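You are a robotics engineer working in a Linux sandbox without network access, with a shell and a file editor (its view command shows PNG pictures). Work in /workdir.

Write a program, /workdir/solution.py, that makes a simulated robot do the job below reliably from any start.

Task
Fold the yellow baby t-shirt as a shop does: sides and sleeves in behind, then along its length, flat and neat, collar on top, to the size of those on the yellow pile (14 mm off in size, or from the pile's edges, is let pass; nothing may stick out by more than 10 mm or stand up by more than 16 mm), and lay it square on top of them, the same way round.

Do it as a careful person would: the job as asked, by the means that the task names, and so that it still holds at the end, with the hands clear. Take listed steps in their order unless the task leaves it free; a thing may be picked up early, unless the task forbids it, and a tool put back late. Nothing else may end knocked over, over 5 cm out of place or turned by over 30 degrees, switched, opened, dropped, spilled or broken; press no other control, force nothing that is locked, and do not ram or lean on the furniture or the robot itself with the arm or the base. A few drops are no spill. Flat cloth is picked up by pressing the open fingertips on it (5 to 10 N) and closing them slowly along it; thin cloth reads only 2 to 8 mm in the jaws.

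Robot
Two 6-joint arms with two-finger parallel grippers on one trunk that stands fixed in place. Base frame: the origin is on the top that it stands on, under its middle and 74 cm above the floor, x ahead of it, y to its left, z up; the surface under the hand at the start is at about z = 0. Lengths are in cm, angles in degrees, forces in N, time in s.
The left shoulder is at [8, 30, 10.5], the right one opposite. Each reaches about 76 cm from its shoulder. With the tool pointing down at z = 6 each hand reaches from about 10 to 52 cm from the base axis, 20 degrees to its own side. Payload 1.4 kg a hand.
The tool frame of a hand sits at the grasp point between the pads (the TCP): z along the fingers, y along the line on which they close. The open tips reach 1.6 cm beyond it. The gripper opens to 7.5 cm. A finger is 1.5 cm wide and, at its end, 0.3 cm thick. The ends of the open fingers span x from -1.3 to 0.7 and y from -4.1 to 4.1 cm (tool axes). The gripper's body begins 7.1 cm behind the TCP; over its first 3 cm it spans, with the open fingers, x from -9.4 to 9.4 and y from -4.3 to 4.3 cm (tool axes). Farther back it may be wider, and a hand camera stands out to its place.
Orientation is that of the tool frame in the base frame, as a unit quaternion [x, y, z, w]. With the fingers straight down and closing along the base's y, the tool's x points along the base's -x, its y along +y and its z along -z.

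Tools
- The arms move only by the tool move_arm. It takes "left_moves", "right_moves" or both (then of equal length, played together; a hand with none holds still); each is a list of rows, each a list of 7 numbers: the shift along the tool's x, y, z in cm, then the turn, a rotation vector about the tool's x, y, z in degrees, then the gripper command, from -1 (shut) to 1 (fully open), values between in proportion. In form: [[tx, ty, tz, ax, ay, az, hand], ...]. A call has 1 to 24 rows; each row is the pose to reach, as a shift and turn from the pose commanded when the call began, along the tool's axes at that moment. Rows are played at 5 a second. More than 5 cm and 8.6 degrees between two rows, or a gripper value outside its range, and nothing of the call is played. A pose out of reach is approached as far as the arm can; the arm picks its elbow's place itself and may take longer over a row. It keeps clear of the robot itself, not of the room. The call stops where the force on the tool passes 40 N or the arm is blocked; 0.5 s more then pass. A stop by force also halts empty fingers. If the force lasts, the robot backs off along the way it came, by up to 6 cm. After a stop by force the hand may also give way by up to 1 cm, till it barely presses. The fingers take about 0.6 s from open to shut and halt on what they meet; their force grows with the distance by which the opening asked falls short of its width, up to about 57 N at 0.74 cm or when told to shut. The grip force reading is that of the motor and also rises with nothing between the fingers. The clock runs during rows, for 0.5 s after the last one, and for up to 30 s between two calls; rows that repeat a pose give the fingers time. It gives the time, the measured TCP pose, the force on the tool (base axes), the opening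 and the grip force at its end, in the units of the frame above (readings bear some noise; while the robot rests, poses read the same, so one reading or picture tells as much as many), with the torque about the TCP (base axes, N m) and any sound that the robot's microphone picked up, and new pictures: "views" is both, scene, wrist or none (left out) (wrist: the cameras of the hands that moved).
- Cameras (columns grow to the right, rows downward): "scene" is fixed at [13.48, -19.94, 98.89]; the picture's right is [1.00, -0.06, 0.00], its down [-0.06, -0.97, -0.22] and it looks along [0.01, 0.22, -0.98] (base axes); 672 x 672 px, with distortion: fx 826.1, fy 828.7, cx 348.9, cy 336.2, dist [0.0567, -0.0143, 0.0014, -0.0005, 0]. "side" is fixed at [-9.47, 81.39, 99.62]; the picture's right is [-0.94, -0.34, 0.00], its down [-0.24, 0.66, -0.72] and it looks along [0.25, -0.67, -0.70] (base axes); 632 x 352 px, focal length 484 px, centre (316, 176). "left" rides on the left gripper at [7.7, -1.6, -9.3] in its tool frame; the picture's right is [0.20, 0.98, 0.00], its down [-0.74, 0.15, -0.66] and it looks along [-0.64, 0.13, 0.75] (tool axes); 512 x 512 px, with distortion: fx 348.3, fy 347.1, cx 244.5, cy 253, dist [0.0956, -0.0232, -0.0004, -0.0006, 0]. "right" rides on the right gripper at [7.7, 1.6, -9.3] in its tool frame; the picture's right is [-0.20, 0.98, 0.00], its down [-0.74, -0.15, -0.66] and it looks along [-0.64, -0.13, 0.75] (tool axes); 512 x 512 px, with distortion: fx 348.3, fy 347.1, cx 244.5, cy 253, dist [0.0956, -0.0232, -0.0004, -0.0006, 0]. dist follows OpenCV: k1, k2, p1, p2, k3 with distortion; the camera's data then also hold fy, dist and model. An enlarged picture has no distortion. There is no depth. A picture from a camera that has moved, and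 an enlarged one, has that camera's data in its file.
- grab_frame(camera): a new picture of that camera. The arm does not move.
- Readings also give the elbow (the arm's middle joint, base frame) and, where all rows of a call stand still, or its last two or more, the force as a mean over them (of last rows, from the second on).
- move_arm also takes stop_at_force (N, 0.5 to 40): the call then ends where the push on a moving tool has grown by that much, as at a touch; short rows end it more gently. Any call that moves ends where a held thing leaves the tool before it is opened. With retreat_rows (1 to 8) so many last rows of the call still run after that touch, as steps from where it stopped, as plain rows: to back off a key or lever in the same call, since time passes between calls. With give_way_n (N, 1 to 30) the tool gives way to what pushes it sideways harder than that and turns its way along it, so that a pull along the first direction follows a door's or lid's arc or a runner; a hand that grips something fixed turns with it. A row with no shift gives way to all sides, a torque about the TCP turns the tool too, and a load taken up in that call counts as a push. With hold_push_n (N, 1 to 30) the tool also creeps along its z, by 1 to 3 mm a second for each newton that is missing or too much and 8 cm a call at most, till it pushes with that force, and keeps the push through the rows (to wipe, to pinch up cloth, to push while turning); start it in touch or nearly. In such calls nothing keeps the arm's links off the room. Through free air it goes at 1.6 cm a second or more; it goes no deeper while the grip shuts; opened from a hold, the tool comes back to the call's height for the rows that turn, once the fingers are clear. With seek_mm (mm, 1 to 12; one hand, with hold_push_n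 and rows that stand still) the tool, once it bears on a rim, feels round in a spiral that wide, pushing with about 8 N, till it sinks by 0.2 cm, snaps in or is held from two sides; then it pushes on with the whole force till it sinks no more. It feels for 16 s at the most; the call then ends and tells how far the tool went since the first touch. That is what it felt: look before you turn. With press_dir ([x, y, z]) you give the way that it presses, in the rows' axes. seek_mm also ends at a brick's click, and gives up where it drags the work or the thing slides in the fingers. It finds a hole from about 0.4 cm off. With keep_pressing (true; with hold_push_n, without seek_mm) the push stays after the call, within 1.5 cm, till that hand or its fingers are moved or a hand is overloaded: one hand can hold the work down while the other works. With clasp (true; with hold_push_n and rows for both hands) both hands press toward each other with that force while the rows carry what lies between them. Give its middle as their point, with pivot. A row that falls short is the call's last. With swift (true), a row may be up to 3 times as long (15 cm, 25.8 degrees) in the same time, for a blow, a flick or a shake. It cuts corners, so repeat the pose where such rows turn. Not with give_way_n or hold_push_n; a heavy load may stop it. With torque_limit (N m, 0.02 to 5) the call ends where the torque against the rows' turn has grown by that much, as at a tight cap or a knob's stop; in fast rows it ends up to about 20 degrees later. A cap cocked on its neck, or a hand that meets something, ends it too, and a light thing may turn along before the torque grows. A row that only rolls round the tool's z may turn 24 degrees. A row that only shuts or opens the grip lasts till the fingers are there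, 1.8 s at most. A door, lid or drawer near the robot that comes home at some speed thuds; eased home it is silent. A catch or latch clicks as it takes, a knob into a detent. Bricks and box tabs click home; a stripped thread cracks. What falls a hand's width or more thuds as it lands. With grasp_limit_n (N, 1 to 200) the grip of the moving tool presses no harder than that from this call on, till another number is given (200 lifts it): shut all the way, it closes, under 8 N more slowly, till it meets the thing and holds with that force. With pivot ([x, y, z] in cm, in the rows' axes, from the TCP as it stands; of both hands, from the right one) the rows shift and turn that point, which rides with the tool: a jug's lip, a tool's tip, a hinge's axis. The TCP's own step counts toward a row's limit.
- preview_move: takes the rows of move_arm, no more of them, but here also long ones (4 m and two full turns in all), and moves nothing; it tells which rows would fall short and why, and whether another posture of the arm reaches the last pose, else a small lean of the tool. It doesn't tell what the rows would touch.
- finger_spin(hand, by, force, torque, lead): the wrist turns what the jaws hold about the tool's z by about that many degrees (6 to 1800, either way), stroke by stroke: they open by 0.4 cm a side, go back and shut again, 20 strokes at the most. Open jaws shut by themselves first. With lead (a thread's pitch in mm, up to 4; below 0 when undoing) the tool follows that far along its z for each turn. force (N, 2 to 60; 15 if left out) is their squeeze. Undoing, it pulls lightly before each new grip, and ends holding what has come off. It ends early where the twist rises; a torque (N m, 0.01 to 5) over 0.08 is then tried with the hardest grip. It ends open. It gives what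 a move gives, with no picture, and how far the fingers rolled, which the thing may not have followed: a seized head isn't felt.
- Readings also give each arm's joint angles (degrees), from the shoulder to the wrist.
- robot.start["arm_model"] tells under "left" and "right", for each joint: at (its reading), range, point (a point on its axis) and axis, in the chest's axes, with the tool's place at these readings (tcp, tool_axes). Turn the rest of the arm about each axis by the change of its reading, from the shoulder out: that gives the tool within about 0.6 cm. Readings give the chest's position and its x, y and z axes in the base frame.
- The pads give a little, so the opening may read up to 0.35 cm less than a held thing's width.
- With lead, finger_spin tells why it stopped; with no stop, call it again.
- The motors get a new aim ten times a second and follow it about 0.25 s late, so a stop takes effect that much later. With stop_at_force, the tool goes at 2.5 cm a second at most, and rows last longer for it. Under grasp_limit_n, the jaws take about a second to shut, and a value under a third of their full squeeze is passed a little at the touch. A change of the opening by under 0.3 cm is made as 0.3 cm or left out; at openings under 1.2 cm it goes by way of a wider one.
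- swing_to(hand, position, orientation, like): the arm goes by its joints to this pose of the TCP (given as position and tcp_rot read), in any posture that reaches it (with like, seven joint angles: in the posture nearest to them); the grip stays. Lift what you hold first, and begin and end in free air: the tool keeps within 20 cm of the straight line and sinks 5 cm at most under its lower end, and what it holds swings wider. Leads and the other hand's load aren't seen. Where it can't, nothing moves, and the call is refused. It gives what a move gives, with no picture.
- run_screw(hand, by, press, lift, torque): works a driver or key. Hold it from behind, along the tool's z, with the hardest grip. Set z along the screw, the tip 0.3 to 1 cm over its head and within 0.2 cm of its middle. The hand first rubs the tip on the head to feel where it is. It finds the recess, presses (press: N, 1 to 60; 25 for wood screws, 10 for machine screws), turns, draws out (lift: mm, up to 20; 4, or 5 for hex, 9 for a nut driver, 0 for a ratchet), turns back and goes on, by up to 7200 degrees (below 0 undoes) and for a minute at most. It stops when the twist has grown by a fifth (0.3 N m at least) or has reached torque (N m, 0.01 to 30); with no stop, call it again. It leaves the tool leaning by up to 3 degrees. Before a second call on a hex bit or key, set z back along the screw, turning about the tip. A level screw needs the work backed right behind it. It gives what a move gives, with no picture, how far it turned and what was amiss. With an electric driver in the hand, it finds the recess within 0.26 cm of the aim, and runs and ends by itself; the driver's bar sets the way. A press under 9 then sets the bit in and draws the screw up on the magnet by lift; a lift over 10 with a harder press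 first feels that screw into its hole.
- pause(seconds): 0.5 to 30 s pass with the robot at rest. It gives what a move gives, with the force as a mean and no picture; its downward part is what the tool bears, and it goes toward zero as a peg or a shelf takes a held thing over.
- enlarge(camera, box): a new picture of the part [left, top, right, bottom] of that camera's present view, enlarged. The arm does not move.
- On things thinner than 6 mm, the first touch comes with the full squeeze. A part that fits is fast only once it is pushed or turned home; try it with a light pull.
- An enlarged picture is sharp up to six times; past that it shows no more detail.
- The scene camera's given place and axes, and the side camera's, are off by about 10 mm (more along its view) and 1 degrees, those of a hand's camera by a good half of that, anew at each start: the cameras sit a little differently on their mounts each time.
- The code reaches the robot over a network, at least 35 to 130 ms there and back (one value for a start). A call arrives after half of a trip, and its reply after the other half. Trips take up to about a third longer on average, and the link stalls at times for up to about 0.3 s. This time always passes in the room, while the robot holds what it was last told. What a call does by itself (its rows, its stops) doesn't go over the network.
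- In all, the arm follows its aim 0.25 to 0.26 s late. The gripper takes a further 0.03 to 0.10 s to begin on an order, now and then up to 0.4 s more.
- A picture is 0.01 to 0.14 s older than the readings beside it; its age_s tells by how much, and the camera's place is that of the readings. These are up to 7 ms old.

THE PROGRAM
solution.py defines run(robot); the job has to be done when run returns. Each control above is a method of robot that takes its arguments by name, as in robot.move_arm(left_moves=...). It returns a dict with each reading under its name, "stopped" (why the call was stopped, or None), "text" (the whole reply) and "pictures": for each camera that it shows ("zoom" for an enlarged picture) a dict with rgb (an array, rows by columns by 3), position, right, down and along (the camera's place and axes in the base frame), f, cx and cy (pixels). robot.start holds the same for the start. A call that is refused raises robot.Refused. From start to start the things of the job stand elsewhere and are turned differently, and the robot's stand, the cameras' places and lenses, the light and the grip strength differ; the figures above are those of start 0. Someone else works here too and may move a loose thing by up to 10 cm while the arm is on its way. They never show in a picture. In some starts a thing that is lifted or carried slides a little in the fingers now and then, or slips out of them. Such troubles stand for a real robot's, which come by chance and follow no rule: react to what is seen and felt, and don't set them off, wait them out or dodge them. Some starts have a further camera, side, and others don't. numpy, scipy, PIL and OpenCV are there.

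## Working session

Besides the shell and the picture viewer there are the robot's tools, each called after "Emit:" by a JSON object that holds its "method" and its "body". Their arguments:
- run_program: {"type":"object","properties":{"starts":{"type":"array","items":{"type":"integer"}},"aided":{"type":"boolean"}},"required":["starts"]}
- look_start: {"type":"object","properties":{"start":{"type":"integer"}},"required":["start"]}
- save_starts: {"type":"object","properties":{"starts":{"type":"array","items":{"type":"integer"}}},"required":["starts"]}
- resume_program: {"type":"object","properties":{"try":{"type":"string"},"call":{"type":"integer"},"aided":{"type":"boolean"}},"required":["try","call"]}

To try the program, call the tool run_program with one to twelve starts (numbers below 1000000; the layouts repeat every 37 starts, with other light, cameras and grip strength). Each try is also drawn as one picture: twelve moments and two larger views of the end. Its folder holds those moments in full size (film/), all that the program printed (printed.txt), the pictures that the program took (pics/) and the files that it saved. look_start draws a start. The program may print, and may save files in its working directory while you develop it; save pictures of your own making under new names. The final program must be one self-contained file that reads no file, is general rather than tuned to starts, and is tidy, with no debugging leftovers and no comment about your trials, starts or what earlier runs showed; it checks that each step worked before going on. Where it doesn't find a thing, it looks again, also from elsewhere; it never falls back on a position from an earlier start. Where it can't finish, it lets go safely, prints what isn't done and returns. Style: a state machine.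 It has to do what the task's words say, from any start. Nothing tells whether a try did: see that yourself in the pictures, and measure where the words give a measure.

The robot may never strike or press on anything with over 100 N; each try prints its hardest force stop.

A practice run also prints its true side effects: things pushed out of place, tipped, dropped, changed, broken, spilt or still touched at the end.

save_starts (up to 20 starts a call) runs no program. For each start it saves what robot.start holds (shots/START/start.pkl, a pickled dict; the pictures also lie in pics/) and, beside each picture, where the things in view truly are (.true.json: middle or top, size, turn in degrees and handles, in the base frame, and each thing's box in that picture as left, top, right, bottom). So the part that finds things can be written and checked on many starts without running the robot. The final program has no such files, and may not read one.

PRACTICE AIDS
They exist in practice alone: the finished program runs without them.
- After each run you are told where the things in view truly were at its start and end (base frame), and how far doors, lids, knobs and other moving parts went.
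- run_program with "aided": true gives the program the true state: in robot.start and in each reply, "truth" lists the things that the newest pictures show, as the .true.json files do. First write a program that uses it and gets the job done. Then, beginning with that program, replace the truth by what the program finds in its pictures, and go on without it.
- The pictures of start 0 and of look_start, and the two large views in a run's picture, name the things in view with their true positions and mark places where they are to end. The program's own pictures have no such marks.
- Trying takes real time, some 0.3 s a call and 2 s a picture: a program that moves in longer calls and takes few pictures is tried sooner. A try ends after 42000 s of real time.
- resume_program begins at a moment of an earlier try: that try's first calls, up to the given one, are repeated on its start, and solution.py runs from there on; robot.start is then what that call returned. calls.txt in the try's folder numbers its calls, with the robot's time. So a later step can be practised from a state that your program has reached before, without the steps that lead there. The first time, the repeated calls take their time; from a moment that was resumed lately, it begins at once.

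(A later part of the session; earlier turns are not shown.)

View /workdir/tmp/a.jpg

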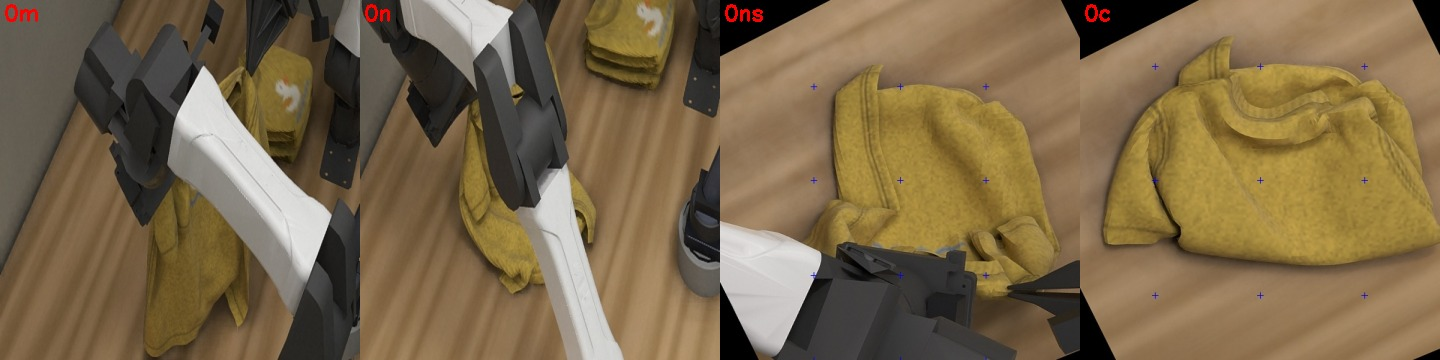

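```bash
cd /workdir && ls && cat solution.py
```

```text
dev
pics
runs
shots
solution.py
src
start0
tmp
import sys; sys.path.insert(0,'/workdir/dev')
from p import *
@safe
def run(robot):
    b=Dev(robot,'027_start0/s4'); G=b.mem['G']; G3=packet([30,3],150); b.mem['G']=G3
    def look(n,z):
        b.sideview(n,at(G3.point(0,26),z),18); b.mem['z']=1; snap(b,n+'s',G3,17,25)
    zig(b,G,G3,False,w=5.8,u=30,op=4,splay=20,look=look); b.mem['z']=2; snap(b,'c',G3,14,25); b.save('s5')
```

```bash
cd /workdir && cat src/motion.py
```

```text
import copy

import cv2
import numpy as np
from scipy import ndimage, optimize
from scipy.spatial.transform import Rotation

HANDS = ("left", "right")
SIDE = {"left": 1, "right": -1}
OTHER = {"left": "right", "right": "left"}


class Trouble(Exception):
    """A step did not go as it should."""


# ---------------------------------------------------------------- geometry

def heading(degrees):
    angle = np.radians(degrees)
    return np.stack([np.cos(angle), np.sin(angle)], -1)


def bearing(vector):
    vector = np.asarray(vector)
    return np.degrees(np.arctan2(vector[..., 1], vector[..., 0]))


def wrap(degrees, period=360):
    return (degrees + period / 2) % period - period / 2


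def unit(vector):
    return np.asarray(vector) / max(np.linalg.norm(vector), 1e-9)


def at(point, height):
    return np.array([point[0], point[1], height], float)


def distance(a, b):
    return float(np.linalg.norm(np.subtract(a, b)))


# ---------------------------------------------------------------- arms

DOWN = Rotation.from_quat([0, 1, 0, 0])
TIP = np.array([0, 0, 1.6])
# Balls (x, y, z, radius) round the left hand, from its fingertips, in tool axes.
HAND_BALLS = np.array([[-.5, 3, -4.6, 2.5], [-.5, -3, -4.6, 2.5], [-7, 3.5, -9, 2.5], [-7, -3.5, -9, 2.5],
                       [-2.5, 0, -10, 4], [8.7, -1.8, -12.4, 1.6], [-4.6, 0, -17, 4.2]])
RADII = np.r_[HAND_BALLS[:, 3], 4, 5.2, 3.8, 3.8, 7, 4.5, 4.5, 5]
# Capsules (end, end, radius) round the left half of the robot's fixed parts.
BODY = (((.8, 0, 0), (-.3, 0, 5.7), 5.4), ((-.3, 0, 5.7), (-9, 0, 39), 3.2),
        ((6, 30, 0), (6, 30, 11.8), 6.5), ((5.5, 23.6, 3.5), (5.5, 36.4, 3.5), 5.4))
FARTHEST_X = 55.5


def tool_rotation(turns):
    """Tool orientations from rows of (yaw, lean of the fingers along x, along y)."""
    yaw, along_x, along_y = np.radians(np.atleast_2d(turns)).T
    zero = 0 * yaw
    return (Rotation.from_rotvec(np.c_[along_y, -along_x, zero])
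            * Rotation.from_rotvec(np.c_[zero, zero, yaw]) * DOWN)


def tool_turns(rotation):
    """The inverse of tool_rotation."""
    fingers = rotation.apply([0, 0, 1])
    lean = np.degrees(np.arccos(np.clip(-fingers[2], -1, 1))) * unit(fingers[:2])
    upright = (tool_rotation([0, *lean])[0] * DOWN.inv()).inv() * rotation
    return np.r_[bearing(-upright.apply([1, 0, 0])), lean]


def body_gap(balls):
    centres = balls[:, :9].copy()
    centres[..., 1] = np.abs(centres[..., 1])
    gap = np.inf
    for start, end, radius in BODY:
        axis = np.subtract(end, start)
        share = np.clip((centres - start) @ axis / (axis @ axis), 0, 1)
        apart = np.linalg.norm(centres - start - share[..., None] * axis, axis=-1)
        gap = np.minimum(gap, (apart - radius - RADII[:9]).min(-1))
    return gap


def arm_gap(balls, others):
    squares = (balls ** 2).sum(-1)[..., None] + (others ** 2).sum(-1) - 2 * balls @ others.T
    return (np.sqrt(np.maximum(squares, 0)) - RADII[:, None] - RADII).min((-1, -2))


class Arm:
    """Closed-form kinematics of one arm."""

    def __init__(self, model, chest):
        joints = [0, 1, 3, 4, 5, 6]
        point, axis = np.array(model["point"]) + chest, np.array(model["axis"])
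        axes = np.array(model["tool_axes"]).T
        tip = np.array(model["tcp"]) + chest + axes @ TIP
        wrist = point[6] + axis[6] * ((point[5] - point[6]) @ axis[6])
        self.range = np.array(model["range"])[joints]
        self.base = point[0][:2]
        self.wrist = axes.T @ (wrist - tip) * [1, 0, 1]
        chain = np.array([[distance(p[:2], self.base), p[2]] for p in (point[1], point[3], point[4], wrist)])
        self.shoulder, self.links = chain[0], np.linalg.norm(np.diff(chain, axis=0), axis=1)
        self.sign = np.round([axis[0][2], 1, 1, 1, axis[5][0], axis[6][2]])
        self.zero = np.zeros(6)
        self.zero = np.array(model["at"])[joints] - self.solve(tip, axes[None])[0][0]

    def radial(self, point):
        return bearing(np.asarray(point)[..., :2] - self.base)

    def solve(self, tip, axes):
        """Joint angles, their least margin to a limit, and the balls round the arm."""
        upper, fore, last = self.links
        wrist = tip + axes @ self.wrist
        reach = np.linalg.norm(wrist[:, :2] - self.base, axis=1)
        out = (wrist[:, :2] - self.base) / reach[:, None]
        fingers = axes[:, :, 2]
        sideways = fingers[:, 1] * out[:, 0] - fingers[:, 0] * out[:, 1]
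        pitch = np.arctan2(fingers[:, 2], (fingers[:, :2] * out).sum(1))
        pitch -= 2 * np.pi * (pitch > np.pi / 2)
        knuckle = np.c_[reach - last * np.cos(pitch), wrist[:, 2] - last * np.sin(pitch)]
        span = knuckle - self.shoulder
        cosine = ((span ** 2).sum(1) - upper ** 2 - fore ** 2) / (2 * upper * fore)
        bend = np.arccos(np.clip(cosine, -1, 1))
        rise = np.arctan2(span[:, 1], span[:, 0]) + np.arctan2(fore * np.sin(bend), upper + fore * np.cos(bend))
        normal = np.c_[-np.sin(pitch)[:, None] * out, np.cos(pitch)]
        roll = np.arctan2(-(axes[:, :, 1] * normal).sum(1), -(axes[:, :, 0] * normal).sum(1))
        angles = np.degrees(np.c_[np.arctan2(out[:, 1], out[:, 0]), -rise, bend, rise - bend - pitch,
                                  np.arcsin(np.clip(sideways, -1, 1)), roll]) * self.sign + self.zero
        margin = np.minimum(angles - self.range[:, 0], self.range[:, 1] - angles).min(1)
        margin = np.minimum.reduce([margin, 300 * (.995 - np.abs(cosine)), 4 * (reach - 5)])
        elbow = self.shoulder + upper * np.c_[np.cos(rise), np.sin(rise)]
        shoulder, elbow, knuckle = (np.c_[self.base + p[:, :1] * out, p[:, 1]]
                                    for p in (0 * elbow + self.shoulder, elbow, knuckle))
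        hand = tip + (axes @ (HAND_BALLS[:, :3] * [1, np.sign(self.base[1]), 1]).T).transpose(0, 2, 1)
        links = [wrist + 6 * normal, knuckle, .7 * knuckle + .3 * elbow, .4 * knuckle + .6 * elbow, elbow,
                 .7 * elbow + .3 * shoulder, .45 * elbow + .55 * shoulder, .2 * elbow + .8 * shoulder]
        return angles, margin, np.concatenate([hand, np.stack(links, 1)], 1)


# ---------------------------------------------------------------- planning and moving

# Weights on straying from the wished yaw, lean along the jaws' line, and lean across it.
FREE, LOOSE, HOLD, TOUCH = (0, .1, .1), (.1, .1, .1), (1, .4, .4), (4, 40, 4)
YAW_STEPS, LEAN_STEPS = np.arange(-180, 180, 15.), np.arange(-40, 41, 8.)
STRAYS = np.stack(np.meshgrid(YAW_STEPS, LEAN_STEPS, LEAN_STEPS, indexing="ij"), -1)


class Stop:
    """A place on a hand's path: fingertips, the line the jaws close on, and the fingers' lean."""

    def __init__(self, tip, jaws=None, firm=FREE, lean=(0, 0), speed=22):
        self.tip, self.lean = np.array(tip, float), np.array(lean, float)
        self.jaws, self.firm, self.speed = jaws, firm, speed


class Plan:
    """Nodes (tip, yaw, lean) for each hand; marks are the nodes of the stops."""

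    def __init__(self, nodes, speeds, marks, cost, clash):
        self.nodes, self.speeds, self.marks, self.cost, self.clash = nodes, speeds, marks, cost, clash
        self.done = 0

    @property
    def feasible(self):
        return self.clash < .8


class Motion:
    """Plans hand orientations that keep the arms clear, and plays the paths."""

    def __init__(self, robot):
        self.robot, self.reading = robot, robot.start
        chest = np.array(robot.start["chest position"])
        self.arm = {h: Arm(robot.start["arm_model"][h], chest) for h in HANDS}
        self.aim = {h: self.measured(h) for h in HANDS}
        self.grip = {h: self.opening(h) for h in HANDS}
        self.pile = None

    def tip(self, hand):
        rotation = Rotation.from_quat(self.reading[hand + "_tcp_rot"])
        return np.array(self.reading[hand + "_position"]) + rotation.apply(TIP)

    def opening(self, hand):
        return self.reading[hand + "_opening"]

    def measured(self, hand):
        return np.r_[self.tip(hand), tool_turns(Rotation.from_quat(self.reading[hand + "_tcp_rot"]))]

    def balls(self, hand, node):
        return self.arm[hand].solve(node[:3], tool_rotation(node[3:]).as_matrix())[2][0]

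    def plan(self, paths):
        """paths gives equally many stops for each hand that moves."""
        steps, marks = [], []
        for i in range(len(next(iter(paths.values())))):
            count = 1
            for hand, path in paths.items():
                way = distance(path[i].tip, path[i - 1].tip if i else self.aim[hand][:3])
                free = FREE in (path[i].firm, path[max(i - 1, 0)].firm)
                count = max(count, int(np.ceil(way / 5)), 4 * (free and (i == 0 or way > 8)))
            steps.append(count)
            marks.append(sum(steps))
        wishes = {h: self.wishes(h, path, marks) for h, path in paths.items()}
        options = {h: [self.options(h, *node) for node in zip(*wishes[h])] for h in paths}
        balls = {h: [self.balls(h, self.aim[h])] * marks[-1] if h not in paths else None for h in HANDS}
        best = None
        for first in paths:
            nodes, costs, trial = {}, {}, dict(balls)
            for hand in (first, OTHER[first], first) if len(paths) == 2 else (first,):
                nodes[hand], trial[hand], costs[hand] = self.search(
                    hand, wishes[hand][0], options[hand], trial[OTHER[hand]])
            cost, clash = sum(c[0] for c in costs.values()), max(c[1] for c in costs.values())
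            if best is None or cost < best.cost:
                speeds = np.repeat([stop.speed for stop in paths[first]], steps)
                best = Plan(nodes, speeds, marks, cost, clash)
            if clash <= 0:
                break
        return best

    def wishes(self, hand, path, marks):
        """The wished node, and its weights, at each step of the path."""
        arm, start, steps = self.arm[hand], self.aim[hand], np.arange(1, marks[-1] + 1)
        stops = np.array([np.r_[start[:3], start[4:]]] + [
            np.r_[s.tip, s.lean + np.clip(2 * (s.tip[2] - 13), 0, 50) * heading(arm.radial(s.tip))] for s in path])
        nodes = np.array([np.interp(steps, [0] + marks, column) for column in stops.T]).T
        places, yaws, before = [0], [start[3]], None
        for stop, mark in zip(path, marks):
            if stop.jaws is not None or mark == marks[-1]:
                yaw = arm.radial(stop.tip) if stop.jaws is None else stop.jaws + 90
                held = before is not None and FREE not in (before.firm, stop.firm)
                places.append(mark)
                yaws.append(yaws[-1] + (wrap(stop.jaws - before.jaws) if held else wrap(yaw - yaws[-1], 180)))
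                before = stop
        firm = np.array([FREE] + [stop.firm for stop in path])
        ahead = np.searchsorted(marks, steps) + 1
        weights = np.where(np.isin(steps, marks)[:, None], firm[ahead], np.minimum(firm[ahead], firm[ahead - 1]))
        return np.insert(nodes, 3, np.interp(steps, places, yaws), axis=1), weights

    def options(self, hand, node, weights):
        """Cost, clearance and balls of every orientation near the wished one."""
        strays = STRAYS.reshape(-1, 3)
        usable = np.flatnonzero(np.abs(wrap(strays[:, 0], 180)) <= (45 if weights[0] else 90))
        _, margin, balls = self.arm[hand].solve(node[:3], tool_rotation(node[3:] + strays[usable]).as_matrix())
        keep = margin >= min(-3, np.sort(margin)[-30])
        usable, strays, margin, balls = usable[keep], strays[usable[keep]], margin[keep], balls[keep]
        under = balls[:, 2:12, 2] - RADII[2:12]
        if self.pile is not None:
            beside = np.linalg.norm(balls[:, 2:12, :2] - self.pile[:2], axis=-1) - RADII[2:12] - 13
            under = np.minimum(under, np.maximum(beside, under - self.pile[2] - 2))
        gap = np.minimum.reduce([body_gap(balls), under.min(1) + .5, (margin - 2) / 2,
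                                 FARTHEST_X - (balls[..., 0] + RADII).max(1) + 1.5])
        along = (strays[:, 1:] * heading(node[3] + strays[:, 0] + 90)).sum(1)
        across = (strays[:, 1:] ** 2).sum(1) - along ** 2
        cost = (weights[0] * (wrap(strays[:, 0], 180) / 20) ** 2 + (weights[1] * along ** 2 + weights[2] * across) / 400
                + .1 * (wrap(node[3] + strays[:, 0] - self.arm[hand].radial(node)) / 90) ** 2)
        return usable, cost, gap, balls

    def search(self, hand, wishes, options, others):
        """The cheapest smooth chain of orientations, by dynamic programming."""
        yaw_change = np.abs(wrap(YAW_STEPS[:, None] - YAW_STEPS))
        lean_cost = ((LEAN_STEPS[:, None] - LEAN_STEPS) / 16) ** 2
        changes = ((yaw_change / 45) ** 2 + 1e4 * (yaw_change > 60), lean_cost, lean_cost)
        total = np.full(STRAYS.shape[:3], 1e6)
        total[tuple(np.array(total.shape) // 2)] = 0
        tables, gaps = [], []
        for k, (usable, cost, gap, balls) in enumerate(options):
            if others is not None:
                gap = np.minimum(gap, arm_gap(balls, others[k]) - .5)
            for axis, change in enumerate(changes):
                total = np.moveaxis((np.moveaxis(total, axis, -1)[..., None] + change).min(-2), -1, axis)
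            own = np.full(total.size, 1e5)
            own[usable] = cost + 4 * np.maximum(0, 1.5 - gap) ** 2
            total = total + own.reshape(total.shape)
            tables.append(total)
            gaps.append(gap)
        nodes, balls, clash, onward = [], [], -np.inf, 0
        for k in reversed(range(len(options))):
            best = np.argmin(tables[k] + onward)
            i, j, m = np.unravel_index(best, total.shape)
            onward = changes[0][i][:, None, None] + changes[1][j][:, None] + changes[2][m]
            option = min(np.searchsorted(options[k][0], best), len(gaps[k]) - 1)
            nodes.insert(0, wishes[k] + np.r_[0, 0, 0, STRAYS[i, j, m]])
            balls.insert(0, options[k][3][option])
            clash = max(clash, -gaps[k][option] if options[k][0][option] == best else 99)
        nodes = np.array([self.aim[hand]] + nodes)
        nodes[:, 3] = np.degrees(np.unwrap(np.radians(nodes[:, 3])))
        return nodes, balls, (total.min(), clash)

    def play(self, plan, upto=-1, **options):
        """Go on along a plan up to one of its stops."""
        if not plan.feasible:
            raise Trouble("no clear path for the arms")
        first, last = plan.done, plan.marks[upto]
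        nodes = {h: np.vstack([self.aim[h], n[first + 1:last + 1]]) for h, n in plan.nodes.items()}
        rows = np.full(last - first, 1e-3)
        for n in nodes.values():
            change = np.diff(n, axis=0)
            rows = np.maximum.reduce([rows, np.linalg.norm(change[:, :3], axis=1) * 5 / plan.speeds[first:last],
                                      np.linalg.norm(change[:, 3:], axis=1) / 7.5])
        clock = np.r_[0, np.cumsum(rows)]
        ends = clock[[0] + [m - first for m in plan.marks if first < m <= last]]
        times = np.concatenate([np.linspace(a, b, int(np.ceil(b - a)) + 1)[1:] for a, b in zip(ends, ends[1:])])
        plan.done = last
        self.send({h: np.array([np.interp(times, clock, c) for c in n.T]).T for h, n in nodes.items()}, **options)

    def go(self, paths, **options):
        self.play(self.plan(paths), **options)

    def shift(self, shifts, rows=1, **options):
        """A short straight move with the orientation kept."""
        self.send({h: self.aim[h] + np.linspace(0, np.r_[by, 0, 0, 0], rows + 1)[1:] for h, by in shifts.items()},
                  **options)

    def send(self, nodes, opening=None, over=1, views="none", **options):
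        """Play nodes as rows; the jaws go to the opening over the first rows."""
        count = len(next(iter(nodes.values())))
        for start in range(0, count, 24):
            moves, grips = {}, {}
            for hand, n in nodes.items():
                n, back = n[start:start + 24], tool_rotation(self.aim[hand][3:])[0].inv()
                rotation = tool_rotation(n[:, 3:])
                shift = back.apply(n[:, :3] - rotation.apply(TIP) - self.aim[hand][:3]) + TIP
                grips[hand] = np.interp(np.arange(len(n)) + 1, [0, over],
                                        [self.grip[hand], self.grip[hand] if opening is None else opening])
                moves[hand + "_moves"] = np.c_[shift, (back * rotation).as_rotvec(degrees=True),
                                               np.clip(grips[hand] / 3.75 - 1, -1, 1)].tolist()
            try:
                self.reading = self.robot.move_arm(**moves, **options, views=views if start + 24 >= count else "none")
            except self.robot.Refused as refusal:
                raise Trouble(f"move refused: {refusal}")
            halted = self.reading["stopped"] or ("out of reach" in self.reading["text"] and "a pose is out of reach")
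            for hand, n in nodes.items():
                self.aim[hand] = self.measured(hand) if halted else n[start:start + 24][-1].copy()
                self.grip[hand] = grips[hand][-1]
            if halted:
                raise Trouble(halted)
```

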